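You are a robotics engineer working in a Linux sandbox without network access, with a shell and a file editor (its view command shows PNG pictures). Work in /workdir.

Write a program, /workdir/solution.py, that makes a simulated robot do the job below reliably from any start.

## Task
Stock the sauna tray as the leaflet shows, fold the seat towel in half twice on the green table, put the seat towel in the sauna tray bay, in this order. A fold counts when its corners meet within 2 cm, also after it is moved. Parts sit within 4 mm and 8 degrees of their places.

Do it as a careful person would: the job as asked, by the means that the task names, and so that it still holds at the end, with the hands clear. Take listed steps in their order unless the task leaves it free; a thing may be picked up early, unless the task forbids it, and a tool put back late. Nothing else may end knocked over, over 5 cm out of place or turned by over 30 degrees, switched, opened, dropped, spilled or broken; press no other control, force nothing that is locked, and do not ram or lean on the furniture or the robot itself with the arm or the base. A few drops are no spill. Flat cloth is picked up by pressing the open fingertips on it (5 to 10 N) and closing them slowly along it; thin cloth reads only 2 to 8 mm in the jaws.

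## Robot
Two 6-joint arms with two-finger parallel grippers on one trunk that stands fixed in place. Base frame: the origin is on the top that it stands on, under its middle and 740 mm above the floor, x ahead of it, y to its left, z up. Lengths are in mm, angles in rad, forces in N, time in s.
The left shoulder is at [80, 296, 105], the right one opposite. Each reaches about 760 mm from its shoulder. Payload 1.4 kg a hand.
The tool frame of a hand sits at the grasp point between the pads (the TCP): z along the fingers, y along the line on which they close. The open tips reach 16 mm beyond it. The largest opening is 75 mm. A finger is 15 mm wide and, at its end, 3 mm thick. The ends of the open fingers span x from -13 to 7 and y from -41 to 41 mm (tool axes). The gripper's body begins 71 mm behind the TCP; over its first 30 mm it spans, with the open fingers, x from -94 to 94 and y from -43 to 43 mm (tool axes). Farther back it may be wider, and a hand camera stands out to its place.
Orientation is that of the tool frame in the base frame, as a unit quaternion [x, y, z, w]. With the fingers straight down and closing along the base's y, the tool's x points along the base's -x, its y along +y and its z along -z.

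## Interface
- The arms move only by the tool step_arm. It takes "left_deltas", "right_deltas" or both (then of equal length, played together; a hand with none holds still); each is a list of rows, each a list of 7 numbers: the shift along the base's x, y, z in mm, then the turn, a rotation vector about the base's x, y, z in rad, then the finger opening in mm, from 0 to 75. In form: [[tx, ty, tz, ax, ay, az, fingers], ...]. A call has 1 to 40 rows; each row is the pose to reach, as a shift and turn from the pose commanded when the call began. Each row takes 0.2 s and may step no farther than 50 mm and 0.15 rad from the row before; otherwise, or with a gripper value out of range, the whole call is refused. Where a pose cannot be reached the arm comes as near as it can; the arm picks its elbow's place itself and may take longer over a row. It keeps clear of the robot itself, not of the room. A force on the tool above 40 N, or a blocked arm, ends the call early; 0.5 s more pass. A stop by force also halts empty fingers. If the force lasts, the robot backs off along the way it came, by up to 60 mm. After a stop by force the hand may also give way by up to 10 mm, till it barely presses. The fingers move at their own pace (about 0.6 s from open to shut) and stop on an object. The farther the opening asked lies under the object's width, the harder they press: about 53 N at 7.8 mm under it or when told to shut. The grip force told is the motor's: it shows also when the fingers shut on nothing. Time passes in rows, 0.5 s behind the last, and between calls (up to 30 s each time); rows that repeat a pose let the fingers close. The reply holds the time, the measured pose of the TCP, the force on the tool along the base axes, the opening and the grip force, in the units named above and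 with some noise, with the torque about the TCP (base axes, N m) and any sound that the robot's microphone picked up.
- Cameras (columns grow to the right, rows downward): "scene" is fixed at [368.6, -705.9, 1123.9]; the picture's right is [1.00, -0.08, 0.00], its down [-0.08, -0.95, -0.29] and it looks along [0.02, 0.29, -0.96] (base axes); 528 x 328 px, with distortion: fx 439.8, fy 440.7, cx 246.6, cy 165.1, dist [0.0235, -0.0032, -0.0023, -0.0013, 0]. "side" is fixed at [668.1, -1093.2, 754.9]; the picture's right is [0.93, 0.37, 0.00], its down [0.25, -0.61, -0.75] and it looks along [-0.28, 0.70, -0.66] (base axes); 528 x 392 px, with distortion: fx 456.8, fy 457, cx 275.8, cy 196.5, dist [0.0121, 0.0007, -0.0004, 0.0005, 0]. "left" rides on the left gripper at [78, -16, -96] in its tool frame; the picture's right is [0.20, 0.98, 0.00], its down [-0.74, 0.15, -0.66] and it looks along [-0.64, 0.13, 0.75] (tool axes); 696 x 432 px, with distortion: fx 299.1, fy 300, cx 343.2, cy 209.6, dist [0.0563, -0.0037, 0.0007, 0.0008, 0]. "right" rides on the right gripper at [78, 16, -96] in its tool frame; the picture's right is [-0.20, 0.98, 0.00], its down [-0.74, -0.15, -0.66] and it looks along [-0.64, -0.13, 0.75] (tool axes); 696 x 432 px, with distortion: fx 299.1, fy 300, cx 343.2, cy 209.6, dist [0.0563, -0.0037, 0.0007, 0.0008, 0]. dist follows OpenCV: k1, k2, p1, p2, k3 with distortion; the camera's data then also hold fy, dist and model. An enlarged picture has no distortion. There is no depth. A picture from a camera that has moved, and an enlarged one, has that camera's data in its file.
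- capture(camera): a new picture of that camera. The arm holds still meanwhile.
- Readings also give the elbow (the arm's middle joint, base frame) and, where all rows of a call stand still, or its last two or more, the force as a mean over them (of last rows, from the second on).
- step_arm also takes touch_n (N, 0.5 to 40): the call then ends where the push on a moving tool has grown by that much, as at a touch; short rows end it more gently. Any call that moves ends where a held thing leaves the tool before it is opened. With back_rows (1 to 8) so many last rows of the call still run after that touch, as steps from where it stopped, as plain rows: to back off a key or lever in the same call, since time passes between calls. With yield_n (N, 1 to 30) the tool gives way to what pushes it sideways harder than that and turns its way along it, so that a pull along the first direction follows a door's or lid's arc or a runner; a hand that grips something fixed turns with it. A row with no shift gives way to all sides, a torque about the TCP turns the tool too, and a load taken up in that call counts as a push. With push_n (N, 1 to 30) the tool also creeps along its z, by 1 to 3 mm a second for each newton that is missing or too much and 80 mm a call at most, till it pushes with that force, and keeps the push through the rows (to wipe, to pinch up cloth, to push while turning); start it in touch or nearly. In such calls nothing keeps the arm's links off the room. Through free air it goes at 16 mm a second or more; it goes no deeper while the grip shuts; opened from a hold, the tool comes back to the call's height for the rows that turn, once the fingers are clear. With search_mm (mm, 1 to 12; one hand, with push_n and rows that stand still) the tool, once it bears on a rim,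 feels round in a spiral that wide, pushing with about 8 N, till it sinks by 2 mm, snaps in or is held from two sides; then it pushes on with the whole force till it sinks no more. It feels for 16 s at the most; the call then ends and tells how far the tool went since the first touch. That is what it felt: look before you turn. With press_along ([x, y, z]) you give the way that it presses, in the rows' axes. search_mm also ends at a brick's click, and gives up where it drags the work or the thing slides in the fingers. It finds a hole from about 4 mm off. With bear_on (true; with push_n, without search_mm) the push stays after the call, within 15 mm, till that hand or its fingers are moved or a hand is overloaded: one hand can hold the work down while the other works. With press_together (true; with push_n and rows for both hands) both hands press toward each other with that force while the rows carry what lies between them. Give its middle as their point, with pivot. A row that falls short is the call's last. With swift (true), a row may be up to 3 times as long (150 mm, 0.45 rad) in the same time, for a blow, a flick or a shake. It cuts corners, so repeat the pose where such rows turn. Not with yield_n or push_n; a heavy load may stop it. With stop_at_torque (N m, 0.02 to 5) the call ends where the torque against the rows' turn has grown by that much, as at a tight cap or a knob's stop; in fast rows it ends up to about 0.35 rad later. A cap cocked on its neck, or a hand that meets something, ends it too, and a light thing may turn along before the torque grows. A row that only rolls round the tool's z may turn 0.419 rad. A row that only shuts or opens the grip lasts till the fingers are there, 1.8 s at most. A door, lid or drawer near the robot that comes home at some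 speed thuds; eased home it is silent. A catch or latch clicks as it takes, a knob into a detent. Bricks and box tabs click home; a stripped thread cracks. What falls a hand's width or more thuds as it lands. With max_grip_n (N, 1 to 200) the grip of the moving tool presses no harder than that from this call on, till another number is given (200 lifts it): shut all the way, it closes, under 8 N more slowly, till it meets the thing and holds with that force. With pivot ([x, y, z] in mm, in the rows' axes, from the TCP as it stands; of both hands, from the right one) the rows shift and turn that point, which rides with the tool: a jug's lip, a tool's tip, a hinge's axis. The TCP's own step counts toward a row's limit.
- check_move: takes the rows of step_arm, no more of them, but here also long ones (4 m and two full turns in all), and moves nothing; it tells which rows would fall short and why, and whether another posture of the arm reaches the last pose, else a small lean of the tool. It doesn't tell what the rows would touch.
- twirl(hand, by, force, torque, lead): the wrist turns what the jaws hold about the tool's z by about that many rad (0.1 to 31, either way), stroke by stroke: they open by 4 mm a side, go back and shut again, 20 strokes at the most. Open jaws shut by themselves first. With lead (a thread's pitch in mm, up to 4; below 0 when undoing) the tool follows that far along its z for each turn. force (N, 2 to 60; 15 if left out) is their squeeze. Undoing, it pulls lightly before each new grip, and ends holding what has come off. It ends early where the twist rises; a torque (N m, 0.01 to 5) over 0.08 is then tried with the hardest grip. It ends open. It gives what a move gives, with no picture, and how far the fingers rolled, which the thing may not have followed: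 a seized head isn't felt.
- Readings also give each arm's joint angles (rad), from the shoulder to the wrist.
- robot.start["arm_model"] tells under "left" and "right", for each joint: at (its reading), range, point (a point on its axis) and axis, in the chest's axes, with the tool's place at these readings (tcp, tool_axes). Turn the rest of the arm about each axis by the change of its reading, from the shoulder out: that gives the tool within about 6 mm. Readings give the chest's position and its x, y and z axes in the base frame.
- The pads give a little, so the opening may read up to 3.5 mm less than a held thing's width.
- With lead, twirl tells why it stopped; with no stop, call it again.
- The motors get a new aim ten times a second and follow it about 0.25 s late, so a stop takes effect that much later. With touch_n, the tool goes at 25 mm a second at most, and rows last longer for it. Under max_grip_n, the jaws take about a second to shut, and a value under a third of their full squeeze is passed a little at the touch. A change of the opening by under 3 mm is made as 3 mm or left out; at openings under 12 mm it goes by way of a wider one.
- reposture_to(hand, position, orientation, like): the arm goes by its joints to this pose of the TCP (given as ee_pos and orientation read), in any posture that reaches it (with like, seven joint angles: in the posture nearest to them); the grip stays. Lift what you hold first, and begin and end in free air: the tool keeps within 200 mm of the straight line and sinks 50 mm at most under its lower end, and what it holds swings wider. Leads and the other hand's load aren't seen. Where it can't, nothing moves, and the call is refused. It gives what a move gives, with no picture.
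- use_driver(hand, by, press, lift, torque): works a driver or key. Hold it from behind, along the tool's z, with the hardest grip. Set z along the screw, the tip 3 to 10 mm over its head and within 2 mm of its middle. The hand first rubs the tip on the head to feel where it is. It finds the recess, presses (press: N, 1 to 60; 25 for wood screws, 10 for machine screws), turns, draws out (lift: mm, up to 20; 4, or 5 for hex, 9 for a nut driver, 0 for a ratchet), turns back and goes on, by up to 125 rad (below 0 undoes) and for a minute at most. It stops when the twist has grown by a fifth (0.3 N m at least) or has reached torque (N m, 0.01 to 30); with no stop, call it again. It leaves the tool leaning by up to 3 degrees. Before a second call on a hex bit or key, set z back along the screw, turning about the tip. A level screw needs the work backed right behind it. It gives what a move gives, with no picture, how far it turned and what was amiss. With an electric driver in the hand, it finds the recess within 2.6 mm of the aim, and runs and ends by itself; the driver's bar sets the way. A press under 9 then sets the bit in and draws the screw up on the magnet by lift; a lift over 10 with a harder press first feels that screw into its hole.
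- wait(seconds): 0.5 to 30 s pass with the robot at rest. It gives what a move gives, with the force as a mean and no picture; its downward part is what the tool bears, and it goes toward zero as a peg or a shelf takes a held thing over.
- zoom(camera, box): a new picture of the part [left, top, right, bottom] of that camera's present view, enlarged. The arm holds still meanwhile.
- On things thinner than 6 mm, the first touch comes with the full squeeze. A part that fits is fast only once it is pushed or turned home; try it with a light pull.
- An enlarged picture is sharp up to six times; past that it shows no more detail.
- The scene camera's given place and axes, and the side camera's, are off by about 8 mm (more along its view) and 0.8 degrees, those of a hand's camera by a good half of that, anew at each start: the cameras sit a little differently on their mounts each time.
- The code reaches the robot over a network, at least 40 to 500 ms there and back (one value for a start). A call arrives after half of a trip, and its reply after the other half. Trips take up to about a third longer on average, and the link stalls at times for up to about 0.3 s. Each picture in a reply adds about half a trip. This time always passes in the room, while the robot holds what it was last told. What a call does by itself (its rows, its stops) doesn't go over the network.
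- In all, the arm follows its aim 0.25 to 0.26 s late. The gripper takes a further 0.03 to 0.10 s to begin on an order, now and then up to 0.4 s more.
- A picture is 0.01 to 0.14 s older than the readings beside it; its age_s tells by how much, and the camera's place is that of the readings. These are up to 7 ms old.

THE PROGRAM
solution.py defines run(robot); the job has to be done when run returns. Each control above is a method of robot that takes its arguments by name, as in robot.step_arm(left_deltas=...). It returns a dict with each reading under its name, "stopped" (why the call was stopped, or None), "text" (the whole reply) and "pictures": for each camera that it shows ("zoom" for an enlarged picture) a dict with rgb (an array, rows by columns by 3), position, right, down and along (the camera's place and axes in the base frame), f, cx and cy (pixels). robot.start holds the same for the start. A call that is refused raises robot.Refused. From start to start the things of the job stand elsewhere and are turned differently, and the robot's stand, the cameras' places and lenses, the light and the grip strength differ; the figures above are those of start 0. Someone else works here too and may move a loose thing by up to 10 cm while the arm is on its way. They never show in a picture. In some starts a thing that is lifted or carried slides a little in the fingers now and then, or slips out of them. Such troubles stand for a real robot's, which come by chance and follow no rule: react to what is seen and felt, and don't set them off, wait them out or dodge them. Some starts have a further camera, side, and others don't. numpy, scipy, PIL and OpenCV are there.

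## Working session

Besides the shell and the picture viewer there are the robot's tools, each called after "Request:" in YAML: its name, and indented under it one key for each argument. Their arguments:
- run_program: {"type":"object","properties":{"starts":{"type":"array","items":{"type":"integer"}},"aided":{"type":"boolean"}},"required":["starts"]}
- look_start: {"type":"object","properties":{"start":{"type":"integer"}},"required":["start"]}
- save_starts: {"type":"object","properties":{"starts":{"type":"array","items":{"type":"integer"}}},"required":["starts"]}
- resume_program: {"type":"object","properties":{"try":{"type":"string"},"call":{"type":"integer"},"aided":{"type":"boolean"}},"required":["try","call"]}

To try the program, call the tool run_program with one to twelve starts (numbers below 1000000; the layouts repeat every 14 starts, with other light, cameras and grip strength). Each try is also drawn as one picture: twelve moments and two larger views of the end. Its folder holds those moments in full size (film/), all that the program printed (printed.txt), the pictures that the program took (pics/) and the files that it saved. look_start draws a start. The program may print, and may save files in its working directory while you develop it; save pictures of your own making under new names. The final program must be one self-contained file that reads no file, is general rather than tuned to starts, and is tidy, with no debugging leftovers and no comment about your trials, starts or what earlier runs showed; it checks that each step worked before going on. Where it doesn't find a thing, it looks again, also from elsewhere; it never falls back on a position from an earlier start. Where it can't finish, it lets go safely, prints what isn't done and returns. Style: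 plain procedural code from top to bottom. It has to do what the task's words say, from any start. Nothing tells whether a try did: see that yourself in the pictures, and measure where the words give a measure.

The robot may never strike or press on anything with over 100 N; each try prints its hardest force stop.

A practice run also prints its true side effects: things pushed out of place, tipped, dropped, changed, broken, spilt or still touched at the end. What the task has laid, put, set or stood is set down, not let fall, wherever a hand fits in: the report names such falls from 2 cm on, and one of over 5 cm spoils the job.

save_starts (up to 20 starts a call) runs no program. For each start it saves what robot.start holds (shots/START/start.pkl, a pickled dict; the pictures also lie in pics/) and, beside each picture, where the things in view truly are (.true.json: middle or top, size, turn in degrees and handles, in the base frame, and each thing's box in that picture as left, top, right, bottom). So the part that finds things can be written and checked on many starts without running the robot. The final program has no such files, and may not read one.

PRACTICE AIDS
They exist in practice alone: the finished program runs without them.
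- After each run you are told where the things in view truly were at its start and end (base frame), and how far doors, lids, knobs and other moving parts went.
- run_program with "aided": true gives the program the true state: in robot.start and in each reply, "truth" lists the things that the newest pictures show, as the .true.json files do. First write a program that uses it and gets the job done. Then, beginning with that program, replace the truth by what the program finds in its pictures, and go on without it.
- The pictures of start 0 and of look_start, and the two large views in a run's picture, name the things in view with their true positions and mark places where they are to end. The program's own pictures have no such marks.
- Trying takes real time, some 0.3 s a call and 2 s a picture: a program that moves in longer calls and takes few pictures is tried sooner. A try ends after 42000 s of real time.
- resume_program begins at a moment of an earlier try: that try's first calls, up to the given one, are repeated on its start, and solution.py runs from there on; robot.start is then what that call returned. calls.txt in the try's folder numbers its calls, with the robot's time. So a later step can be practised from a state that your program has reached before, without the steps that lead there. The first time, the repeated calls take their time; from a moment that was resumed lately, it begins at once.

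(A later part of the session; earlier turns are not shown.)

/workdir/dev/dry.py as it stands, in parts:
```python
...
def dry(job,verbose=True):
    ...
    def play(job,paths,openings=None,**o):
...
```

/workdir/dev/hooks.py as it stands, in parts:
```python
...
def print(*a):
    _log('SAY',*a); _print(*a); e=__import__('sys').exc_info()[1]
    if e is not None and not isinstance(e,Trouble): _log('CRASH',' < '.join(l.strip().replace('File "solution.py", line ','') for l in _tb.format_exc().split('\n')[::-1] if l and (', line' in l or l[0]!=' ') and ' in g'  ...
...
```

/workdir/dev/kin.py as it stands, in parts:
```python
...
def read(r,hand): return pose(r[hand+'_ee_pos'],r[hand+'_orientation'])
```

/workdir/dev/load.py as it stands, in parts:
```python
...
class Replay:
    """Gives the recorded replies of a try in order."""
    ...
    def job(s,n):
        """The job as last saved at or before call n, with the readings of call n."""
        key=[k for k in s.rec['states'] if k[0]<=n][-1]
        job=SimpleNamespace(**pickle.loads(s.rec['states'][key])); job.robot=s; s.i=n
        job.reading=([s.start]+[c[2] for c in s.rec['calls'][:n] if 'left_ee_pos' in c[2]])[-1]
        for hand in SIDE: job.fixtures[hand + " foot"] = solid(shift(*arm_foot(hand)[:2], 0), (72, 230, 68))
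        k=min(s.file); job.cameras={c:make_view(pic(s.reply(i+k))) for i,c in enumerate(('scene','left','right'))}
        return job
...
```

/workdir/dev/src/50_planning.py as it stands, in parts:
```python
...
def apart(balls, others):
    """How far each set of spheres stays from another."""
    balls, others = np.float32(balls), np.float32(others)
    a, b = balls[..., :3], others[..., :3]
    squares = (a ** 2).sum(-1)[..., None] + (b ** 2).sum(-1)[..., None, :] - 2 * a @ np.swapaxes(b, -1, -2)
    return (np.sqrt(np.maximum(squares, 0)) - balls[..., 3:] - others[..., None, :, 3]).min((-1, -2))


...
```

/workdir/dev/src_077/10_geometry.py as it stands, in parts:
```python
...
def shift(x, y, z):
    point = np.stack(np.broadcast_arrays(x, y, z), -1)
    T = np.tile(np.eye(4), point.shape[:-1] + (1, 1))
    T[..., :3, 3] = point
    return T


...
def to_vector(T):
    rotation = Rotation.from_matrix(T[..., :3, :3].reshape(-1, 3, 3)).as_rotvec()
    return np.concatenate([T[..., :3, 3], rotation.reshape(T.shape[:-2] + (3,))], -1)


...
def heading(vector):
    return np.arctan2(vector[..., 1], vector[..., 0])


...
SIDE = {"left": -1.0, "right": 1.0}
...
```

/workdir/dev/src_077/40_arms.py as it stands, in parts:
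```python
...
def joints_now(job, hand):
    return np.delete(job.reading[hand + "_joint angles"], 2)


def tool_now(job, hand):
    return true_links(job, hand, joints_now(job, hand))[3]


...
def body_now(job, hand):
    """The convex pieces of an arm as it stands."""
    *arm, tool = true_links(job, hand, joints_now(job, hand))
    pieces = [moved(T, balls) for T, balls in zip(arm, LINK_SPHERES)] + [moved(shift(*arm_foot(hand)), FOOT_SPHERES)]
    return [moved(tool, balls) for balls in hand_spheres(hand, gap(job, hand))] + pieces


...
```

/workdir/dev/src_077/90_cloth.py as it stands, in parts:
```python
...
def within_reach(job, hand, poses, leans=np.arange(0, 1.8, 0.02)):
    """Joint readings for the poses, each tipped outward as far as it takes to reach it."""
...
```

```bash
cd /workdir && cat dev/hooks.py; cat dev/load.py; cat dev/trk.py; cat dev/x10.py | head -60; cat dev/t102.py; cat dev/dry.py
```

```text
# ================= dev hooks
import pickle as _pk, time as _tm, traceback as _tb, functools as _ft
_NAMES={'pumice stone':'pumice stone','nail brush':'nail brush','soap':'tar soap bar','sand timer':'sauna sand timer','tar bottle':'tar shampoo bottle','birch bottle':'birch scent bottle','honey bottle':'sauna honey bottle','lotion bottle':'lotion bottle'}
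_D=SimpleNamespace(calls=[],events=[],truth={},fresh={},job=None,t=0,lines=[],states={})
def _f(x,n=1): return ' '.join(('%%.%df'%n)%v for v in np.ravel(x))
def _log(*a):
    s='%d t%.0f '%(len(_D.calls),_D.t)+' '.join(map(str,a)); _D.lines.append(s)
def _trim():
    try:
        import ctypes; ctypes.CDLL(None).malloc_trim(0)
    except Exception: pass
class _Robot:
    def __init__(s,robot): s.robot=robot; s.start=robot.start; s.Refused=robot.Refused
    def __getattr__(s,name):
        def call(**kw):
            _trim()
            r=getattr(s.robot,name)(**kw)
            keep={k:v for k,v in r.items() if k!='pictures'}
            keep['pictures']={c:{k:v for k,v in p.items() if k!='rgb'} for c,p in (r.get('pictures') or {}).items()}
            _D.calls.append((name,kw,keep)); _D.t=r.get('t',_D.t)
            if r.get('truth') is not None and r.get('pictures'):
                _D.fresh={t['name']:t for t in r['truth']}; _D.truth.update(_D.fresh)
            if name=='step_arm':
                opts={k:v for k,v in kw.items() if 'deltas' not in k and k!='press_along'}
                for h in SIDE:
                    if h+'_deltas' in kw:
                        _log('  step',h[0],len(kw[h+'_deltas']),'d',_f(kw[h+'_deltas'][-1][:3]),'at',_f(r[h+'_ee_pos'],0),'F',_f(r[h+'_force'],0),'gap',r[h+'_finger_gap'],r[h+'_grasp_force'],opts or '',(r['stopped'] or '')[:90])
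            return r
        return call
def _name(thing): return 'tray' if thing is TRAY else 'leaflet' if thing is LEAFLET else [n for n,p in PARTS.items() if p is thing][0]
def _wrap(name,after=None,before=None):
    f=globals()[name]
    def g(*a,**k):
        if before: before(*a,**k)
        r=f(*a,**k)
        if after: after(r,*a,**k)
        return r
    globals()[name]=g
def _after_look(v,job,camera,points=None): v.call=len(_D.calls); v.camera=camera; _D.events.append(('look',v.call,camera,v.pose.copy(),v.scale,np.packbits(v.hidden)))
def _after_locate(r,view,thing,expected,doubt):
    n=_name(thing); t=_D.fresh.get(_NAMES.get(n,'sauna tray' if n=='tray' else '')); err=''
    if t: err='err '+_f(middle_of(thing,r.pose)-t['centre'])
    d=to_vector(inv(expected)@r.pose)
    _D.events.append(('locate',view.call,n,expected,doubt,r,np.packbits(view.hidden),view.floor))
    _log('  locate',view.call,view.camera,n,'col %.2f share %.2f'%(r.colour,r.share),'moved',_f(d[:3]),'|',_f(np.degrees(d[3:])),err)
_wrap('look',_after_look); _wrap('locate',_after_locate)
_wrap('fit_edges',lambda r,view,thing,*a: setattr(_D,'share',r[2]))
def _after_fit(r,job,s,hand='right'): _log(' fit','share %.2f'%_D.share,hand,r[1],len(s),_f(np.degrees(job.arms[hand].errors[:6])),'|',_f(job.arms[hand].errors[6:12]),'tray',_f(r[0][:2,3]))
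_wrap('fit_arm',_after_fit)
def _after_plan(p,job,name):
    G=p.grasp; _log('PLAN',p.name,'pocket' if p.pocket else 'relay','%.0f t%d h%d w%d'%(p.score,np.degrees(np.arctan2(-G[2,0],-G[2,2])),G[2,3],p.width))
_wrap('plan_step',_after_plan)
def _after_tray(r,job):
    _D.events.append(('tray',len(_D.calls),r)); name=job.load and job.load.name
    if name: _log(' tray',_f((r-job.tray)[:3,3]),'foot',_f((inv(r@shift(*PARTS[name].pocket,30))@load_pose(job))[:3,3]),'tilt',_f(np.degrees(to_vector(inv(r)@load_pose(job))[3:])))
_wrap('see_tray',_after_tray)
def _before_held(job,*a,**k): _D.held=job.load.held.copy()
def _after_held(view,job,*a,**k):
    view=SimpleNamespace(call=len(_D.calls))
    name=job.load.name; pose=load_pose(job); t=_D.fresh.get(_NAMES[name]); d=to_vector(job.load.held@inv(_D.held))
    _D.events.append(('locate',view.call,name,tool_now(job,'right')@_D.held,None,SimpleNamespace(pose=pose)))
    _log('  held',view.call,name,'moved',_f(d[:3]),'|',_f(np.degrees(d[3:])),'err',_f(middle_of(PARTS[name],pose)-t['centre']) if t else '')
_wrap('see_load',_after_held,_before_held)
_D.tip=None
def _before_tip(job,seat,side): _D.tip=job.tray@seat; _D.trace=[]; _D.held0=job.load.held.copy()
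def _after_tip(r,job,seat,side):
    _log('TIP',job.load.name,_f(side[:2]),'depth %.1f'%r,'dz %.1f'%((load_pose(job)-tool_now(job,'right')@_D.held0)[2,3]),'|'.join(_D.trace[-4:])); _D.tip=None
_wrap('tip_in',_after_tip,_before_tip)
def _after_play(r,job,*a,**k):
    if _D.tip is not None and job.load: _D.trace.append(_f((inv(_D.tip)@load_pose(job))[:3,3]*[1,1,-1]+[0,0,25],0)+' F%.0f'%job.reading['right_force'][2]+('*' if r else ''))
_wrap('play',_after_play)
_wrap('seat_merits',lambda r,job,name,tray:_log('seated',name,_f(r,2)))
_print=print
def print(*a):
    _log('SAY',*a); _print(*a); e=__import__('sys').exc_info()[1]
    if e is not None and not isinstance(e,Trouble): _log('CRASH',' < '.join(l.strip().replace('File "solution.py", line ','') for l in _tb.format_exc().split('\n')[::-1] if l and (', line' in l or l[0]!=' ') and ' in g' not in l))
def _snap(label):
    def f(job,*a,**k):
        _log(label.upper(),*[x for x in a if isinstance(x,str)])
        _D.states[len(_D.calls),label]=_pk.dumps({k:v for k,v in vars(job).items() if k not in('robot','cameras','reading')})
    return f
for _n in ('survey','calibrate','stock','look_over','take','set_down','insert','let_go','find_parts','recover'): _wrap(_n,before=_snap(_n))
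_wrap('match_arms',lambda r,job,s:_log('match',r,_f(np.degrees(job.arms['left'].errors[:6])),'|',_f(job.arms['left'].errors[6:12])))
def _towel():
    t=_D.fresh.get('seat towel')
    return 'TRUE '+' | '.join(_f(c,0) for c in t['own_corners'])+' open %s'%t.get('lies_open') if t and 'own_corners' in t else ''
def _after_outline(edge,job,views,*a):
    hand=' '.join('%s%d'%(v.camera[0],v.call) for v in views)
    _D.events.append(('outline',len(_D.calls),edge)); _log(' outline',hand,len(edge),_towel())
_wrap('towel_outline',_after_outline)
def _after_corner(c,edge,*a):
    _D.events.append(('corner',len(_D.calls),c)); t=_D.fresh.get('seat towel'); err=''
    if t and 'own_corners' in t:
        d=c.point-np.array(t['own_corners']); i=norm(d,axis=1).argmin(); err='true#%d err %s'%(i,_f(d[i]))
    _log(' corner',_f(c.point[:2],0),'square' if c.square else 'BLUNT','%.0f'%np.degrees(np.arccos(c.edges[0]@c.edges[1])),'runs',c.runs,err)
_wrap('farthest',_after_corner); _wrap('tips_of',lambda r,e:[_after_corner(c,e) for c in r[:6]])
def _peek(job,label='',at=(290,-20,0),size=330):
    look(job,'scene',grid([at[0]-size,at[0]+size],[at[1]-size,at[1]+size],[0])); _log('PEEK',label,_towel())
for _n in ('pinch','release','take_tip','place_frames','spread','stretch','lay_out','let_down','first_fold','second_fold','smooth_fold','inspect_fold','stow','fold_towel','prepare_desk','free_hands'):
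    if _n in globals(): _wrap(_n,before=_snap(_n))
_wrap('pinch',lambda r,job,p:_log('PINCHED',p.hand,gap(job,p.hand),_f((tool_now(job,p.hand)-p.poses[-1])[:3,3]),'yaw %.0f'%np.degrees(heading(p.poses[-1][:3,1])-np.pi/2),'lean %.0f'%np.degrees(np.arccos(min(1,-p.poses[-1][2,2])))))
_wrap('find_mount',lambda r,job,h:_log('MOUNT',h,'share %.2f'%_D.share,_f(job.arms[h].mount[:3,3])))
_wrap('begin',lambda job,robot: setattr(_D,'job',job))
def _resume(robot,folder,n):
    rec=_pk.load(open('/workdir/runs/'+folder+'/rec.pkl','rb'))
    key=[k for k in rec['states'] if k[0]<=n][-1]
    job=SimpleNamespace(**_pk.loads(rec['states'][key])); job.robot=robot; _D.job=job
    _D.calls+=[('old',{},{'pictures':{}})]*n; _D.states[n,'resume']=rec['states'][key]
    job.cameras={c:make_view(robot.capture(camera=c)['pictures'][c]) for c in ('scene','left','right')}
    import glob
    for i,c in enumerate(job.cameras):
        p=dict(rec['calls'][i][2]['pictures'][c],rgb=cv2.imread(glob.glob('/workdir/runs/%s/pics/%03d_%s.png'%(folder,i+1,c))[0])[:,:,::-1]); job.cameras[c].green=make_view(p).green
    job.reading=robot.wait(seconds=0.5)
    for h in SIDE: job.arms[h].opening=0 if job.reading[h+'_grasp_force']>10 else min(75,job.reading[h+'_finger_gap'])
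    return job
_run0=run
def run(robot):
    t0=_tm.process_time()
    try: globals().get("_main",_run0)(_Robot(robot))
    except Exception:
        _log('CRASH',' < '.join(l.strip().replace('File "solution.py", line ','') for l in _tb.format_exc().split('\n')[::-1] if l and (', line' in l or l[0]!=' ') and ' in g' not in l)); _print(_tb.format_exc().strip().split('\n')[-1])
    _log('END cpu %.0f rss %d'%(_tm.process_time()-t0,__import__('resource').getrusage(0).ru_maxrss/1024),len(_D.job.stocked)); _print(_D.lines[-1])
    open('log.txt','w').write('\n'.join(_D.lines)+'\n')
    _pk.dump({'start':{k:v for k,v in robot.start.items() if k!='pictures'},'calls':_D.calls,'events':_D.events,'states':_D.states},open('rec.pkl','wb'))
import glob,pickle,sys,json,time
sys.path.insert(0,'/workdir/dev')
for _f in sorted(glob.glob('/workdir/dev/src/*.py')): exec(compile(open(_f).read(),_f,'exec'))
from mont import mont
np.set_printoptions(precision=2,suppress=True,linewidth=170)
NAMES={'pumice stone':'pumice stone','nail brush':'nail brush','soap':'tar soap bar','sand timer':'sauna sand timer','tar bottle':'tar shampoo bottle','birch bottle':'birch scent bottle','honey bottle':'sauna honey bottle','lotion bottle':'lotion bottle'}
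TRUE_TRAY=shift(502,-502,0)@turn(2,-np.pi/4)
def true_pose(t):
    return shift(*t['centre'])@turn(2,np.radians(t['yaw']))@turn(0,-np.radians(t['tilt']))@shift(0,0,-t['size'][2]/2)
def bgr(v): return np.clip(v.rgb[:,:,::-1],0,255).astype(np.uint8).copy()
def dots(im,u,c=(0,0,255),r=1):
    for p in np.reshape(u,(-1,2)):
        if abs(p).max()<5000: cv2.circle(im,(int(p[0]*16),int(p[1]*16)),r*12,c,-1,cv2.LINE_AA,4)
def pic(r): return list(r['pictures'].values())[0]
DATA=sorted(glob.glob('/workdir/runs/009_*/log.pkl'))
def truth_job(s):
    S=pickle.load(open(f'/workdir/shots/{s}/start.pkl','rb'));tr={}
    for f in glob.glob(f'/workdir/shots/{s}/**/*.true.json',recursive=True):
        d=json.load(open(f));tr.update({t['name']:t for t in (d if isinstance(d,list) else d['things'])})
    job=SimpleNamespace(reading=S,arms={},poses={},fixtures={},tray=TRUE_TRAY,rng=np.random.default_rng(0),truth=tr)
    for h in SIDE: job.arms[h]=SimpleNamespace(errors=np.zeros(15),mount=inv(links(h,joints_now(job,h))[3])@make_view(S['pictures'][h]).pose,opening=75.)
    job.fixtures.update(trunk=solid(np.eye(4),(110,110,110),55),mast=solid(np.eye(4),(60,60,2000),30))
    for hand in SIDE: job.fixtures[hand + " foot"] = solid(shift(*arm_foot(hand)[:2], 0), (72, 230, 68))
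    job.fixtures['wall']=solid(shift(332,332,-100)@turn(2,-np.pi/4)@shift(0,200,0),(4000,400,2000))
    lf=tr.get('leaflet',{'centre':[730,-230],'yaw':-45});job.leaflet=shift(*lf['centre'][:2],0)@turn(2,np.radians(lf['yaw']))@shift(0,-96.5,0)@turn(0,LEAFLET_LEAN)
    job.fixtures['leaflet']=solid(job.leaflet@shift(0,40,-30),LEAFLET.size+[0,80,30])
    job.stocked=[];job.barred=[];job.hints=[];job.load=None;job.towel=solid(shift(*tr['seat towel']['centre'][:2],0),(190,190,55),95)
    job.table=apply(shift(375,-191,0)@turn(2,-np.pi/4),np.array([[-640,-340,0],[640,-340,0],[640,340,0],[-640,340,0.]]))[:,:2]
    for n in PARTS:
        if NAMES[n] in tr: job.poses[n]=true_pose(tr[NAMES[n]])
    return job
class Replay:
    """Gives the recorded replies of a try in order."""
    class Refused(Exception): pass
    def __init__(s,folder,at=0):
        s.folder='/workdir/runs/'+folder; s.rec=pickle.load(open(s.folder+'/rec.pkl','rb')); s.start=s.rec['start']; s.i=at
        s.files={int(f.split('/')[-1].split('_')[0]):f for f in glob.glob(s.folder+'/pics/*.png')}
        mine=[i+1 for i,c in enumerate(s.rec['calls']) if c[2]['pictures']]
        s.file=dict(zip(mine,[s.files[k] for k in sorted(s.files) if k>0][-len(mine):]))
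        s.looks={e[1]:e for e in s.rec['events'] if e[0]=='look'}
    def reply(s,n):
        r=dict(s.rec['calls'][n-1][2]); r['pictures']={c:dict(p,rgb=cv2.imread(s.file[n])[:,:,::-1]) for c,p in r['pictures'].items()}
        return r
    def __getattr__(s,name):
        def call(**kw):
            s.i+=1
            if s.i>len(s.rec['calls']) or s.rec['calls'][s.i-1][0]!=name: raise EOFError((s.i,name))
            return s.reply(s.i)
        return call
    def view(s,n):
        e=s.looks[n]; k=min(s.file); g=make_view(pic(s.reply(k+('scene','left','right').index(e[2])))).green
        v=make_view(pic(s.reply(n)),g,0.13) if k<3 else make_view(pic(s.reply(n)))
        pass; v.pose=e[3]; v.scale=e[4]; v.call=n; v.camera=e[2]
        v.hidden=np.unpackbits(e[5])[:v.hidden.size].reshape(v.hidden.shape)
        st=[q for q in s.rec['states'] if q[0]<=n]; tray=pickle.loads(s.rec['states'][st[-1]]).get('tray') if st else None
        if tray is not None: v.bay=bay_pixels(v,tray)
        return v
    def truth(s,n): return {t['name']:t for t in s.rec['calls'][n-1][2].get('truth') or []}
    def job(s,n):
        """The job as last saved at or before call n, with the readings of call n."""
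        key=[k for k in s.rec['states'] if k[0]<=n][-1]
        job=SimpleNamespace(**pickle.loads(s.rec['states'][key])); job.robot=s; s.i=n
        job.reading=([s.start]+[c[2] for c in s.rec['calls'][:n] if 'left_ee_pos' in c[2]])[-1]
        for hand in SIDE: job.fixtures[hand + " foot"] = solid(shift(*arm_foot(hand)[:2], 0), (72, 230, 68))
        k=min(s.file); job.cameras={c:make_view(pic(s.reply(i+k))) for i,c in enumerate(('scene','left','right'))}
        return job
    def overlay(s,n):
        v=s.view(n); im=bgr(v)
        for e in s.rec['events']:
            if e[0]=='locate' and e[1]==n:
                th={'tray':TRAY,'leaflet':LEAFLET,**PARTS}[e[2]]
                dots(im,project(v,apply(e[3],outline(v,th,e[3])[::3,:3])),(255,255,0))
                dots(im,project(v,apply(e[5].pose,outline(v,th,e[5].pose)[:,:3])),(0,0,255))
            if e[0]=='tray' and e[1]==n: dots(im,project(v,apply(e[2],TRAY.edges[:,:3])),(0,255,0))
        cv2.drawContours(im,cv2.findContours(v.hidden,cv2.RETR_LIST,cv2.CHAIN_APPROX_NONE)[0],-1,(255,0,255),1)
        return im
def draw_solids(im,v,job):
    for t in solids_but(job):
        P=project(v,apply(inv(t.inverse),grid([-1,1],[-1,1],[-1,1])*np.minimum(t.half,[900,900,3000])))
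        if t.half[2]>500: P=project(v,apply(inv(t.inverse),grid([-1,1],[-1,1],[0,1])*[min(t.half[0],600),t.half[1],100]-[0,0,inv(t.inverse)[2,3]]))
        cv2.polylines(im,[cv2.convexHull(np.int32(np.clip(P,-3000,3000)))],True,(0,255,255),1)
    cv2.polylines(im,[np.int32(project(v,np.c_[job.table,np.zeros(len(job.table))]))],True,(255,128,0),1)
    return im
# trk.py RUN...: the true corners L1..L4 through the second fold, in the strip's frame (origin: L1 before the fold)
exec(open('/workdir/dev/load.py').read())
for name in sys.argv[1:]:
    R=Replay(name); log=open(R.folder+'/log.txt').read().split('\n')
    n0=[int(l.split()[0]) for l in log if 'SECOND_FOLD' in l][-1]; n1=([int(l.split()[0]) for l in log if 'STOW' in l]+[len(R.rec['calls'])])[0]
    job=R.job(n0); F=None; last=None; print(name)
    for n in range(n0,n1+1):
        t=R.truth(n).get('seat towel')
        if not t or not R.rec['calls'][n-1][2]['pictures']: continue
        C=np.array(t['own_corners'])
        if F is None:
            b=apply(inv(job.bench),C); o=np.argsort(b[:,0]); near=o[:2][np.argsort(b[o[:2],2])]; far=o[2:]
            L1=[i for i in far if (i-near[0])%2][0]; L2=[i for i in far if i!=L1][0]; order=[L1,L2,near[1],near[0]]
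            F=shift(*C[L1,:2],0)@turn(2,heading(C[L1]-C[near[0]]))
        c=apply(inv(F),C[order]); job.reading=[c_[2] for c_ in R.rec['calls'][:n] if 'left_ee_pos' in c_[2]][-1]
        tip=(inv(F)@tool_now(job,'right')@shift(0,0,16))[:3,3]
        if last is None or abs(c-last).max()>1.5: print(n,' | '.join('%4.0f %3.0f %2.0f'%tuple(x) for x in c),' tip %4.0f %3.0f %2.0f'%tuple(tip),'gap',gap(job,'left'),gap(job,'right'))
        last=c
        for e in R.rec['events']:
            if e[0]=='corner' and e[1]==n and n0<n<n1-2: print('     seen',apply(inv(F),e[2].point[None])[0,:2].round(),e[2].square)

def _corner_pics(job,point):
    look(job,'right',point+grid([-50,50],[-50,50],[0,25])); _report(job,'now',job.bench)
_wrap('let_down',lambda r,job,inw:_corner_pics(job,tool_now(job,'right')[:3,3]*[1,1,0]+job.bench[:3,:3]@[15,-10,0]))
def _main(robot):
    job=_auto(robot); job.folds=1
    second_fold(job,*inspect_fold(job))
    job.folds=2
    inspect_fold(job)
_ld=let_down
def let_down(job,inwards):
    if list(inwards)!=['right']: return _ld(job,inwards)
    out=-inwards['right']; tool=tool_now(job,'right'); z=23 if _D.t<750 else 17
    tip=(tool@shift(0,0,16))[2,3]
    op=np.r_[np.linspace(14,44,4),[44]*10]; d=np.r_[(op[:4]-4)/2,np.linspace(24,75,10)]; dz=np.r_[0,0,0,0,np.linspace(0,z-tip,3),[z-tip]*7]
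    P=shift(out[0]*d,out[1]*d,dz)@tool
    play(job,{'right':within_reach(job,'right',P[:4])},{'right':op[:4]}); _corner_pics(job,tool[:3,3]*[1,1,0]+20*out)
    play(job,{'right':within_reach(job,'right',P[4:])},{'right':op[4:]})
    glide(job,{'right':[shift(0,0,40)@P[-1]]},14)
    _corner_pics(job,tool[:3,3]*[1,1,0]+20*out)
exec(open('/workdir/dev/dry.py').read())
R=Replay('070_start147'); job=R.job(390); dry(job,True); job.dry_gap=5
B=job.bench
edge=rect(B,335,190,2); edge[:,:3]+=B[:3,1]*95
near,far=corners_of(edge,B,-1),corners_of(edge,B,1)
def nearby_tip(job,hand,tip,layers): print('LOOK',hand,(inv(B)@tool_now(job,hand))[:3,3]); return tip
second_fold(job,near,far)
print(job.room,job.pair)
# kinematic stand-in for the robot: no pictures, arms go where told
exec(open('/workdir/dev/load.py').read())
def dry(job,verbose=True):
    G=globals()
    def play(job,paths,openings=None,**o):
        job.reading=dict(job.reading); b={h:np.vstack(body_now(job,h))[None] for h in SIDE}; rs=[]
        for h,p in paths.items():
            op=np.broadcast_to((openings or {}).get(h,job.arms[h].opening),len(p))[-1]; job.arms[h].opening=op
            r,w=own_clearance(job,h,p,max(op,4),solids_but(job,'towel')); b[h]=w; job.room=min(getattr(job,'room',99),r.min())
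            q=p[-1]
            if 'push_n' in o and len(set(np.round(p[:,0],6)))==1: q=joints_for(job,h,shift(0,0,min(0,24-true_links(job,h,q)[3][2,3]))@true_links(job,h,q)[3])
            job.reading[h+'_joint angles']=np.insert(q,2,0); job.reading[h+'_finger_gap']=op or job.dry_gap; job.reading[h+'_grasp_force']=55
            T=tool_now(job,h); rs.append('%s %s lean %.0f room %.0f'%(h[0],T[:3,3].round(),np.degrees(np.arccos(-T[2,2])),r.min()))
        job.pair=min(getattr(job,'pair',99),apart(b['left'],b['right']).min())
        if verbose: print(len(p),' | '.join(rs),'pair %.0f'%apart(b['left'],b['right']).min())
    G['play']=play; job.dry_gap=4.3
def rect(T,sx,sy,layers):
    c=apply(T,np.array([[0,-sy/2,0],[sx,-sy/2,0],[sx,sy/2,0],[0,sy/2,0.]])); 
    P=np.vstack([np.linspace(a,b,int(norm(b-a)/2),endpoint=False) for a,b in zip(c,np.roll(c,-1,0))]); P[:,2]=5*layers
    return np.c_[P,np.ones(len(P))]
```

```bash
cd /workdir && grep -n -v "  locate\|  held\| fit " runs/077_start163/log.txt | awk -F: '$0 ~ /FIRST_FOLD/ {f=1} f' | cut -c1-200 | head -70; cat dev/src/40_arms.py
```

```text
731:378 t812 FIRST_FOLD
732:378 t812 TAKE_TIP left
733:379 t818   step l 16 d 32.0 -184.2 -160.6 at 199 17 127 F -0 1 0 gap 75.0 0.0  
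734:380 t819   step l 3 d 2.1 -3.1 -58.6 at 202 13 71 F 0 -1 0 gap 75.0 0.0  
735:381 t819  outline l381 541 TRUE 193 29 4 | 306 -290 3 | 489 -223 22 | 417 98 12 open 0.57
736:381 t819 CLOSER
737:381 t819  corner 197 30 square 93 runs [100  94] true#0 err 4.2 1.2 1.0
738:381 t819 PINCH
739:382 t822   step l 4 d -5.2 -2.4 -33.7 at 197 12 35 F 0 1 0 gap 51.0 0.1  
740:383 t823   step l 1 d 0.2 -2.0 2.3 at 197 9 37 F -1 1 0 gap 51.0 0.1  
741:384 t826   step l 8 d 0.0 0.0 0.0 at 197 9 24 F -1 0 8 gap 50.8 0.1 {'push_n': 7} 
742:385 t828   step l 4 d 0.0 0.0 0.0 at 197 9 24 F -1 1 7 gap 50.8 0.0 {'push_n': 7} 
743:386 t830   step l 9 d 13.6 -9.1 1.5 at 210 3 26 F -2 1 7 gap 12.4 0.0 {'push_n': 7} 
744:387 t832   step l 3 d 4.8 -3.0 1.0 at 216 -0 27 F -1 2 5 gap 3.6 5.7 {'max_grip_n': 200} 
745:388 t834   step l 1 d 0.0 0.0 0.0 at 216 -1 27 F -1 2 4 gap 2.4 49.8 {'max_grip_n': 40} 
746:389 t835   step l 1 d 0.0 0.0 0.0 at 216 -1 27 F 1 2 4 gap 2.4 49.8 {'max_grip_n': 200} 
747:389 t835 PINCHED left 2.4 0.4 1.8 0.9 yaw -124 lean 9
748:390 t835 TOOK left [0] -9 -0 2 gap 2.4
749:390 t835 TAKE_TIP right
750:391 t841   step r 20 d 480.0 161.5 -179.8 at 313 -396 156 F 2 -1 0 gap 74.6 0.0  
751:392 t842   step r 4 d -10.0 127.6 -30.6 at 303 -267 126 F 1 1 -0 gap 74.6 0.1  
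752:393 t844   step r 3 d 0.7 -1.6 -61.6 at 301 -268 65 F 1 0 1 gap 74.6 0.1  
753:394 t844  outline r394 261 TRUE 218 14 17 | 302 -285 3 | 488 -223 22 | 416 98 12 open 0.56
754:394 t844 CLOSER
755:394 t844  corner 302 -278 square 91 runs [74 50] true#1 err -0.4 6.7 2.0
756:394 t844 PINCH
757:395 t847   step r 4 d -7.3 2.7 -31.0 at 292 -264 34 F 0 0 0 gap 50.6 0.1  
758:396 t848   step r 1 d 2.4 -1.5 -0.6 at 294 -266 32 F -1 0 0 gap 50.6 0.1  
759:397 t849   step r 1 d -1.0 0.4 1.5 at 296 -266 33 F -1 -0 -0 gap 50.6 0.0  
760:398 t852   step r 8 d 0.0 0.0 0.0 at 295 -265 19 F 0 -1 12 gap 50.6 0.0 {'push_n': 7} 
761:399 t853   step r 4 d 0.0 0.0 0.0 at 295 -265 19 F 0 -0 7 gap 50.6 0.2 {'push_n': 7} 
762:400 t856   step r 9 d 14.7 7.9 -0.3 at 307 -256 19 F 0 -1 3 gap 12.4 0.4 {'push_n': 7} stopped in row 9 (right hand): the held thing left the tool; the commanded pose is now the
763:401 t858   step r 3 d 4.9 2.6 0.9 at 310 -254 20 F -2 0 2 gap 4.4 7.0 {'max_grip_n': 200} 
764:402 t860   step r 1 d 0.0 0.0 0.0 at 310 -254 20 F -0 -1 2 gap 2.8 48.6 {'max_grip_n': 40} 
765:403 t861   step r 1 d 0.0 0.0 0.0 at 310 -254 20 F 1 -1 3 gap 2.8 48.4 {'max_grip_n': 200} 
766:403 t861 PINCHED right 2.8 -2.8 1.5 -0.6 yaw -61 lean 9
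767:404 t861 TOOK right [1] -19 -4 13 gap 2.8
768:405 t867   step l 20 d 27.6 21.9 385.6 at 244 23 411 F 0 -0 -0 gap 2.4 50.4  
769:405 t867   step r 20 d 32.0 6.9 375.4 at 342 -248 393 F -1 -0 -2 gap 2.6 48.3  
770:406 t868   step l 1 d -0.7 -0.9 19.0 at 242 20 428 F 0 -0 0 gap 2.4 50.5  
771:406 t868   step r 1 d 0.3 1.2 20.1 at 343 -248 412 F -0 0 0 gap 2.6 49.0  
772:407 t873   step l 20 d -94.3 -197.8 2.3 at 150 -176 430 F 0 -1 0 gap 2.4 50.3  
773:407 t873   step r 20 d 57.4 -77.9 -1.0 at 399 -322 411 F -1 1 -2 gap 2.6 47.6  
774:408 t875   step l 4 d -16.4 -43.3 0.6 at 136 -216 432 F 1 2 -4 gap 2.4 49.8  
775:408 t875   step r 4 d 7.7 -15.9 -0.4 at 406 -337 410 F 1 -0 3 gap 2.6 47.8  
776:409 t880   step l 20 d 54.8 202.2 -124.7 at 189 -19 310 F 1 -0 0 gap 2.4 49.9  
777:409 t880   step r 20 d 53.1 202.4 -115.4 at 457 -139 297 F -2 -0 -1 gap 2.6 48.3  
778:410 t882   step l 9 d 49.6 101.2 -95.1 at 242 82 216 F 1 -2 1 gap 2.4 50.3  
779:410 t882   step r 9 d 48.3 96.3 -89.6 at 506 -42 207 F -1 1 0 gap 2.6 48.1  
780:411 t882  outline l411 597 TRUE 242 89 208 | 523 -35 201 | 461 -254 3 | 146 -152 3 open 0.67
781:411 t882  corner 146 -150 square 91 runs [170 194] true#3 err -0.1 1.6 2.0
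782:411 t882  corner 320 -205 BLUNT 72 runs [202  12] true#2 err -140.7 49.0 2.0
783:412 t882  outline r412 377 TRUE 242 89 208 | 523 -35 201 | 461 -254 3 | 146 -152 3 open 0.67
784:412 t882  corner 464 -109 BLUNT 5 runs [16 12] true#2 err 2.8 145.2 2.0
785:412 t882  corner 471 -121 BLUNT 10 runs [12 78] true#2 err 10.0 132.9 2.0
786:413 t888   step l 13 d -69.6 -140.5 -112.0 at 171 -56 104 F 0 1 -1 gap 2.4 49.7  
787:413 t888   step r 13 d -64.4 -131.9 -105.7 at 444 -170 105 F 1 1 -0 gap 2.6 47.9  
788:414 t888  outline l414 825 TRUE 177 -44 94 | 456 -168 88 | 462 -253 3 | 146 -152 3 open 0.57
789:414 t888  corner 147 -152 square 89 runs [178  58] true#3 err 0.9 0.2 2.0
790:414 t888  corner 553 -267 BLUNT 24 runs [12 26] true#2 err 90.9 -14.2 2.0
791:415 t888  outline r415 340 TRUE 177 -44 94 | 456 -168 88 | 462 -253 3 | 146 -152 3 open 0.57
792:415 t888  corner 354 -216 BLUNT 81 runs [ 12 126] true#2 err -108.0 36.7 2.0
793:415 t888  corner 464 -250 square 94 runs [114  56] true#2 err 1.6 3.2 2.0
794:415 t888 SAY Trying again: the arms would meet.
795:415 t888 FREE_HANDS
796:415 t888 LAY_OUT
797:416 t894   step l 20 d 0.9 25.8 129.1 at 173 -34 232 F 0 -1 -2 gap 2.4 50.1  
798:416 t894   step r 20 d -44.1 -27.2 119.7 at 398 -198 220 F 1 1 0 gap 2.4 47.8  
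799:417 t899   step l 15 d 17.1 39.2 187.2 at 187 11 418 F -1 1 -3 gap 2.4 49.4  
800:417 t899   step r 15 d -148.7 -39.0 175.8 at 250 -239 396 F -1 1 1 gap 2.4 47.9  


# ---------------------------------------------------------------- the real arms and their cameras

class Trouble(Exception):
    """A step did not work."""


# A step also fails when a picture or a plan leaves nothing to reckon with.
SETBACKS = (Trouble, ValueError, LookupError, cv2.error)

# An arm's errors: offsets of its six joints, a shift of its foot, and a shift and turn of its camera about the fingers.
ERROR_SPREAD = np.repeat([0.012, 0.04, 4, 0.6, 0.005], 3)
MID_POSTURE = np.array([-0.2, 0.07, 1.73, 1.34, 1.57, -0.2])


def foot_shift(hand, errors):
    """The foot's shift, reckoned so that the joints' offsets leave the tool in place in the middle of its reach."""
    drift = links(hand, MID_POSTURE + errors[:6])[3] - links(hand, MID_POSTURE)[3]
    return shift(*errors[6:9] - drift[:3, 3])


def true_links(job, hand, q):
    errors = job.arms[hand].errors
    return foot_shift(hand, errors) @ np.array(links(hand, q + errors[:6]))


def joints_for(job, hand, T):
    """The joint readings at which the tool truly has this pose."""
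    errors = job.arms[hand].errors
    return inverse_kinematics(hand, inv(foot_shift(hand, errors)) @ T) - errors[:6]


def joints_now(job, hand):
    return np.delete(job.reading[hand + "_joint angles"], 2)


def tool_now(job, hand):
    return true_links(job, hand, joints_now(job, hand))[3]


def mount(job, hand):
    return to_pose(job.arms[hand].errors[9:]) @ job.arms[hand].mount


def gap(job, hand):
    return job.reading[hand + "_finger_gap"]


def holding(job):
    """Whether the right hand's opening still fits the part that it took."""
    return job.load is not None and job.load.width - 6 < gap(job, "right") < job.load.width + 3


def body_now(job, hand):
    """The convex pieces of an arm as it stands."""
    *arm, tool = true_links(job, hand, joints_now(job, hand))
    pieces = [moved(T, balls) for T, balls in zip(arm, LINK_SPHERES)] + [moved(shift(*arm_foot(hand)), FOOT_SPHERES)]
    return [moved(tool, balls) for balls in hand_spheres(hand, gap(job, hand))] + pieces


def play(job, paths, openings=None, **options):
    """Run paths of joint readings, one row for each posture. Gives why they were stopped, if they were."""
    count = len(next(iter(paths.values())))
    for first in range(0, count, 20):
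        rows = {}
        for hand, path in paths.items():
            start, poses = links(hand, joints_now(job, hand))[3], links(hand, path[first:first + 20])[3]
            fingers = np.broadcast_to((openings or {}).get(hand, job.arms[hand].opening), count)[first:first + 20]
            rows[hand] = np.c_[poses[:, :3, 3] - start[:3, 3], to_vector(poses @ inv(start))[:, 3:], fingers]
            job.arms[hand].opening = fingers[-1]
        lead = int(max(max(norm(row[0, :3]) / 48, norm(row[0, 3:6]) / 0.14) for row in rows.values()))
        ramp = np.c_[np.outer(np.arange(1, lead + 1) / (lead + 1), np.ones(6)), np.ones(lead)]
        deltas = {hand + "_deltas": np.vstack([ramp * row[0], row]).tolist() for hand, row in rows.items()}
        try:
            job.reading = job.robot.step_arm(**deltas, **options)
        except job.robot.Refused as refusal:
            raise Trouble(f"the robot refused a move ({refusal})") from None
        if job.load and not holding(job):
            raise Trouble(f"the {job.load.name} slipped in the fingers")
        if job.reading["stopped"]:
            return job.reading["stopped"]
    return None


def paced(paths, step):
    """The paths in as many even rows as it takes for no tool to go faster than step in a row."""
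    length = 0
    for hand, path in paths.items():
        poses = links(hand, path)[3]
        moves = to_vector(inv(poses[:-1]) @ poses[1:])
        turns = np.maximum(norm(moves[:, 3:], axis=1), 0.7 * abs(np.diff(path, axis=0)).max(1))
        length = np.maximum(length, np.maximum(norm(moves[:, :3], axis=1), 320 * turns) + 1e-6)
    along = np.r_[0, np.cumsum(length)]
    at = np.linspace(0, along[-1], int(along[-1] / step) + 2)[1:]
    return {hand: np.stack([np.interp(at, along, joint) for joint in path.T], 1) for hand, path in paths.items()}


def reachable(job, hand, poses):
    """The joint path through these tool poses."""
    path = joints_for(job, hand, poses)
    if np.maximum(joint_room(path), joint_room(path + [0, 0, 0.2, 0, 0, 0])).min() < -0.02:
        raise Trouble(f"the {hand} hand can't reach along its way")
    return path


def straight(job, hand, *goals):
    """The joint path that takes the tool along straight lines through these poses."""
    corners = [tool_now(job, hand), *goals]
    return reachable(job, hand, np.vstack([blend(a, b, 12) for a, b in zip(corners, corners[1:])]))


def follow(job, paths, step=30, openings=None):
    """Go along joint paths on which nothing should be met."""
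    stopped = play(job, paced(paths, step), openings)
    if stopped:
        raise Trouble(f"the arm {stopped.split(';')[0]}")
    for hand, path in paths.items():
        if norm((true_links(job, hand, path[-1])[3] - tool_now(job, hand))[:3, 3]) > 30:
            raise Trouble(f"the {hand} arm fell short of its goal")


def settle(job, hand, goal, tolerance=0.8, tries=4):
    """Make up for the joints' friction till the tool stands at the goal."""
    for _ in range(tries):
        error = to_vector(inv(goal) @ tool_now(job, hand))
        if max(norm(error[:3]), 80 * norm(error[3:])) < tolerance:
            break
        follow(job, {hand: straight(job, hand, goal)}, 15)


def set_fingers(job, hand, openings, **options):
    openings = np.atleast_1d(openings)
    return play(job, {hand: np.tile(joints_now(job, hand), (len(openings), 1))}, {hand: openings}, **options)


def look(job, camera, points=None):
    """A view from a camera, enlarged on the points if there are any, with its true pose and the robot masked out."""
    whole = job.cameras[camera]
    if points is None:
        view = make_view(job.robot.capture(camera=camera)["pictures"][camera], whole.green, 0.13)
    else:
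        whole.pose = job.scene_pose if camera == "scene" else tool_now(job, camera) @ mount(job, camera)
        pixels = np.clip(project(whole, points), 0, whole.size)
        half = whole.size / 2 * np.clip((np.ptp(pixels, axis=0) / whole.size).max(), 1 / 6, 1)
        middle = np.clip((pixels.min(0) + pixels.max(0)) / 2, half, whole.size - half)
        box = np.clip(np.r_[middle - half, middle + half], 0, np.tile(whole.size, 2)).tolist()
        view = make_view(job.robot.zoom(camera=camera, box=box)["pictures"]["zoom"], whole.green, 0.13)
    view.pose = job.scene_pose if camera == "scene" else tool_now(job, camera) @ mount(job, camera)
    if points is not None:
        view.scale = view.lens[0, 0] / norm(np.mean(points, 0) - view.pose[:3, 3])
    directions = unit(grid(*[(-1, 0, 1)] * 3))
    for hand in SIDE:
        pieces = body_now(job, hand)
        for balls in pieces[:5] if hand == camera else pieces:
            margin = 1.5 if hand == camera else 10
            hide(view, (balls[:, None, :3] + (balls[:, None, 3:] + margin) * directions).reshape(-1, 3))
    if job.tray is not None:
        view.bay = bay_pixels(view, job.tray)
    return view
```

```bash
cd /workdir && cat > dev/t117.py <<'EOF'
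exec(open('/workdir/dev/dry.py').read())
R=Replay('077_start163'); job=R.job(415)
print(to_vector(job.bench),to_vector(job.desk))
for h in SIDE: print(h,tool_now(job,h)[:3,3],np.degrees(heading(-tool_now(job,h)[:3,0])),np.degrees(np.arccos(-tool_now(job,h)[2,2])),joints_now(job,h))
names=['f0','f1','f2','f3','rail','motor','cam','brk','upper','fore','wrist','foot']
def worst(job):
    L,Rr=body_now(job,'left'),body_now(job,'right')
    d=sorted((float(apart(a,b)),names[i],names[j]) for i,a in enumerate(L) for j,b in enumerate(Rr)); return [(round(x),a,b) for x,a,b in d[:3]]
print(worst(job))
dry(job,False)
T={h:tool_now(job,h) for h in SIDE}
for dy in (0,20,40,60):
  for dx in (-20,0,20):
    P={'left':shift(146-177+dx,-152+44+dy,-75)@T['left'],'right':shift(462-456+dx,-253+168+dy,-75)@T['right']}
    play(job,{h:within_reach(job,h,P[h][None]) for h in SIDE}); print(dx,dy,worst(job))
EOF
python dev/t117.py; for r in runs/07[0-7]_*; do [ -f $r/log.txt ] && awk -v r=$r '/FIRST_FOLD/{f=1;n=0} f&&/outline r/{n++; if(n==2){print r,$0; f=0}}' $r/log.txt; done | cut -c1-150
```

```text
[ 127.   -105.      0.      0.      0.     -0.44] [ 150.  -120.     0.     0.     0.     0.2]
left [179.04 -35.69  97.41] -79.63092807621967 14.181700780573962 [ 1.36  0.33  1.52  1.05  1.76 -0.07]
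right [ 445.04 -162.22  100.56] -15.081487245069399 10.179604737824377 [0.19 0.65 1.06 1.38 1.35 0.48]
[(61, 'wrist', 'upper'), (70, 'wrist', 'fore'), (103, 'rail', 'upper')]
-20 0 [(-17, 'wrist', 'upper'), (10, 'rail', 'upper'), (21, 'motor', 'upper')]
0 0 [(-21, 'wrist', 'upper'), (19, 'rail', 'upper'), (25, 'motor', 'upper')]
20 0 [(-19, 'wrist', 'upper'), (27, 'motor', 'upper'), (29, 'rail', 'upper')]
-20 20 [(-2, 'wrist', 'upper'), (28, 'rail', 'upper'), (39, 'motor', 'upper')]
0 20 [(-5, 'wrist', 'upper'), (36, 'rail', 'upper'), (41, 'motor', 'upper')]
20 20 [(-4, 'wrist', 'upper'), (43, 'motor', 'upper'), (44, 'rail', 'upper')]
-20 40 [(13, 'wrist', 'upper'), (46, 'rail', 'upper'), (57, 'motor', 'upper')]
0 40 [(11, 'wrist', 'upper'), (53, 'rail', 'upper'), (57, 'motor', 'upper')]
20 40 [(11, 'wrist', 'upper'), (59, 'motor', 'upper'), (59, 'rail', 'upper')]
-20 60 [(28, 'wrist', 'upper'), (65, 'rail', 'upper'), (73, 'motor', 'upper')]
0 60 [(27, 'wrist', 'upper'), (71, 'rail', 'upper'), (73, 'motor', 'upper')]
20 60 [(25, 'wrist', 'upper'), (74, 'rail', 'upper'), (75, 'motor', 'upper')]
runs/070_start146 422 t889  outline r422 527 TRUE 246 94 208 | 525 -31 202 | 443 -257 3 | 131 -138 4 open 0.68
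runs/070_start147 377 t605  outline r377 452 TRUE 243 93 202 | 523 -34 208 | 432 -263 3 | 122 -138 3 open 0.69
runs/070_start149 468 t804  outline r468 410 TRUE 120 -135 3 | 429 -267 3 | 521 -40 208 | 237 87 209 open 0.67
runs/070_start150 711 t1254  outline r711 365 TRUE 239 89 207 | 516 -36 208 | 437 -263 3 | 128 -145 10 open 0.68
runs/070_start151 365 t696  outline r365 439 TRUE 241 97 204 | 519 -28 206 | 436 -255 3 | 124 -137 3 open 0.68
runs/070_start153 396 t713  outline r396 408 TRUE 240 91 207 | 519 -31 206 | 434 -261 3 | 122 -143 5 open 0.68
runs/077_start156 437 t1050  outline r437 450 TRUE 238 97 204 | 522 -25 198 | 447 -254 3 | 137 -144 9 open 0.67
runs/077_start159 410 t831  outline r410 335 TRUE 243 122 207 | 520 7 198 | 465 -215 3 | 147 -121 10 open 0.68
runs/077_start163 412 t882  outline r412 377 TRUE 242 89 208 | 523 -35 201 | 461 -254 3 | 146 -152 3 open 0.67
runs/077_start163 509 t1112  outline r509 408 TRUE 243 86 203 | 521 -42 202 | 421 -286 3 | 113 -157 3 open 0.69
runs/077_start163 609 t1347  outline r609 449 TRUE 240 88 207 | 516 -37 200 | 454 -259 3 | 138 -153 3 open 0.65
runs/077_start163 788 t1782  outline r788 421 TRUE 240 89 208 | 518 -37 208 | 435 -267 3 | 125 -147 3 open 0.68
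runs/077_start165 866 t2019  outline r866 402 TRUE 123 -119 5 | 424 -258 4 | 521 -31 209 | 240 98 191 open 0.66
runs/077_start168 505 t1034  outline r505 406 TRUE 151 -79 3 | 465 -193 4 | 529 -29 181 | 228 113 173 open 0.53
runs/077_start168 599 t1247  outline r599 400 TRUE 118 -125 4 | 423 -256 10 | 521 -31 204 | 235 98 206 open 0.67
```

```bash
cd /workdir && cat > dev/t118.py <<'EOF'
exec(open('/workdir/dev/dry.py').read())
names=['f0','f1','f2','f3','rail','motor','cam','brk','upper','fore','wrist','foot']
def worst(job):
    L,Rr=body_now(job,'left'),body_now(job,'right')
    d=sorted((float(apart(a,b)),names[i],names[j]) for i,a in enumerate(L) for j,b in enumerate(Rr)); return [(round(x),a,b) for x,a,b in d[:2]]
for name in sys.argv[1:]:
    R=Replay(name); log=open(R.folder+'/log.txt').read().split('\n'); f=0
    for l in log:
        if 'FIRST_FOLD' in l: f=1
        if 'SAY' in l: f=0
        if f and 'LET_DOWN' in l:
            n=int(l.split()[0]); f=0
            while R.rec['calls'][n-1][0]!='step_arm': n-=1
            job=R.job(n); c=R.rec['calls'][n-1]; p=R.job(n-1).reading
            print(name,n,to_vector(job.bench)[[0,1,5]],worst(job),[ (np.array(c[2][h+'_ee_pos'])-p[h+'_ee_pos']-c[1][h+'_deltas'][-1][:3]).round(1) for h in SIDE],[(tool_now(job,h)[:3,3].round(),round(np.degrees(heading(-tool_now(job,h)[:3,0]))),round(np.degrees(np.arcsin(-tool_now(job,h)[2,0])))) for h in ['left']])
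        if 'STACK fold1' in l: print('     ',l)
EOF
python dev/t118.py 070_start146 070_start147 070_start149 070_start150 070_start151 070_start153 077_start156 077_start159 077_start163 077_start165 077_start168
```

```text
070_start146 427 [ 127.   -105.     -0.44] [(5, 'wrist', 'upper'), (45, 'rail', 'upper')] [array([0.8, 0.4, 1. ]), array([ 0.3, -1.1,  3.1])] [(array([ 160., -125.,   34.]), -75, 11)]
      435 t916 STACK fold1 top-bottom near 8 3 10 far 2 4 6
070_start147 382 [ 127.   -105.     -0.44] [(12, 'wrist', 'upper'), (50, 'rail', 'upper')] [array([-0.1,  0.1,  0.9]), array([-0.6, -0.6,  2.3])] [(array([ 150., -121.,   34.]), -77, 11)]
      390 t626 STACK fold1 top-bottom near 6 8 13 far 4 1 7
070_start149 473 [ 127.   -105.     -0.44] [(5, 'wrist', 'upper'), (45, 'rail', 'upper')] [array([-0.4, -1.1,  2. ]), array([-0.2, -1.3, -0.1])] [(array([ 153., -118.,   35.]), -79, 11)]
      481 t825 STACK fold1 top-bottom near 12 1 16 far 5 3 6
070_start150 716 [ 127.   -105.     -0.44] [(-3, 'wrist', 'upper'), (38, 'rail', 'upper')] [array([-1. ,  1.5, -0.2]), array([-0.5, -1. ,  2.6])] [(array([ 154., -125.,   33.]), -76, 11)]
      724 t1277 STACK fold1 top-bottom near 5 3 5 far 5 4 5
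070_start151 370 [ 127.   -105.     -0.44] [(10, 'wrist', 'upper'), (45, 'rail', 'upper')] [array([ 0.3, -0.5,  1.4]), array([-1.3, -0.4,  2.3])] [(array([ 155., -119.,   35.]), -76, 11)]
      378 t720 STACK fold1 top-bottom near 6 9 13 far 3 3 5
070_start153 401 [ 127.   -105.     -0.44] [(-2, 'wrist', 'upper'), (33, 'rail', 'upper')] [array([0.5, 1.5, 0.7]), array([-1.1, -0. ,  1.1])] [(array([ 155., -125.,   33.]), -77, 11)]
      409 t736 STACK fold1 top-bottom near 6 7 9 far 4 5 4
077_start156 442 [ 127.   -105.     -0.44] [(-4, 'wrist', 'upper'), (38, 'rail', 'upper')] [array([-1.2,  2. ,  1.3]), array([ 0.3, -0.9,  2.7])] [(array([ 164., -132.,   35.]), -75, 11)]
      450 t1081 STACK fold1 top-bottom near 9 -0 5 far 0 0 0
077_start159 415 [137.   -85.    -0.39] [(-4, 'wrist', 'upper'), (45, 'rail', 'upper')] [array([0. , 0.9, 0.5]), array([-1.5, -0.2,  0.5])] [(array([ 181., -111.,   33.]), -72, 11)]
      423 t858 STACK fold1 top-bottom near 9 5 6 far 10 7 1
077_start163 793 [ 127.   -105.     -0.44] [(-9, 'wrist', 'upper'), (35, 'rail', 'upper')] [array([-1.3, -0.4,  0.5]), array([ 0.4, -0.7,  2.2])] [(array([ 159., -131.,   34.]), -75, 11)]
      801 t1810 STACK fold1 top-bottom near 12 1 10 far 8 7 2
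077_start165 871 [ 127.   -105.     -0.44] [(19, 'wrist', 'upper'), (51, 'rail', 'upper')] [array([-0.7, -1.6,  0.5]), array([ 0.8, -0.4,  2.5])] [(array([ 156., -114.,   33.]), -79, 11)]
      879 t2047 STACK fold1 top-bottom near 11 -7 2 far 11 5 5
077_start168 604 [ 127.   -105.     -0.44] [(10, 'wrist', 'upper'), (44, 'rail', 'upper')] [array([-0.3, -1.3,  0.6]), array([-1.2, -1.6,  3.2])] [(array([ 153., -119.,   33.]), -77, 11)]
      612 t1272 STACK fold1 top-bottom near 13 -8 18 far 10 -2 6
```

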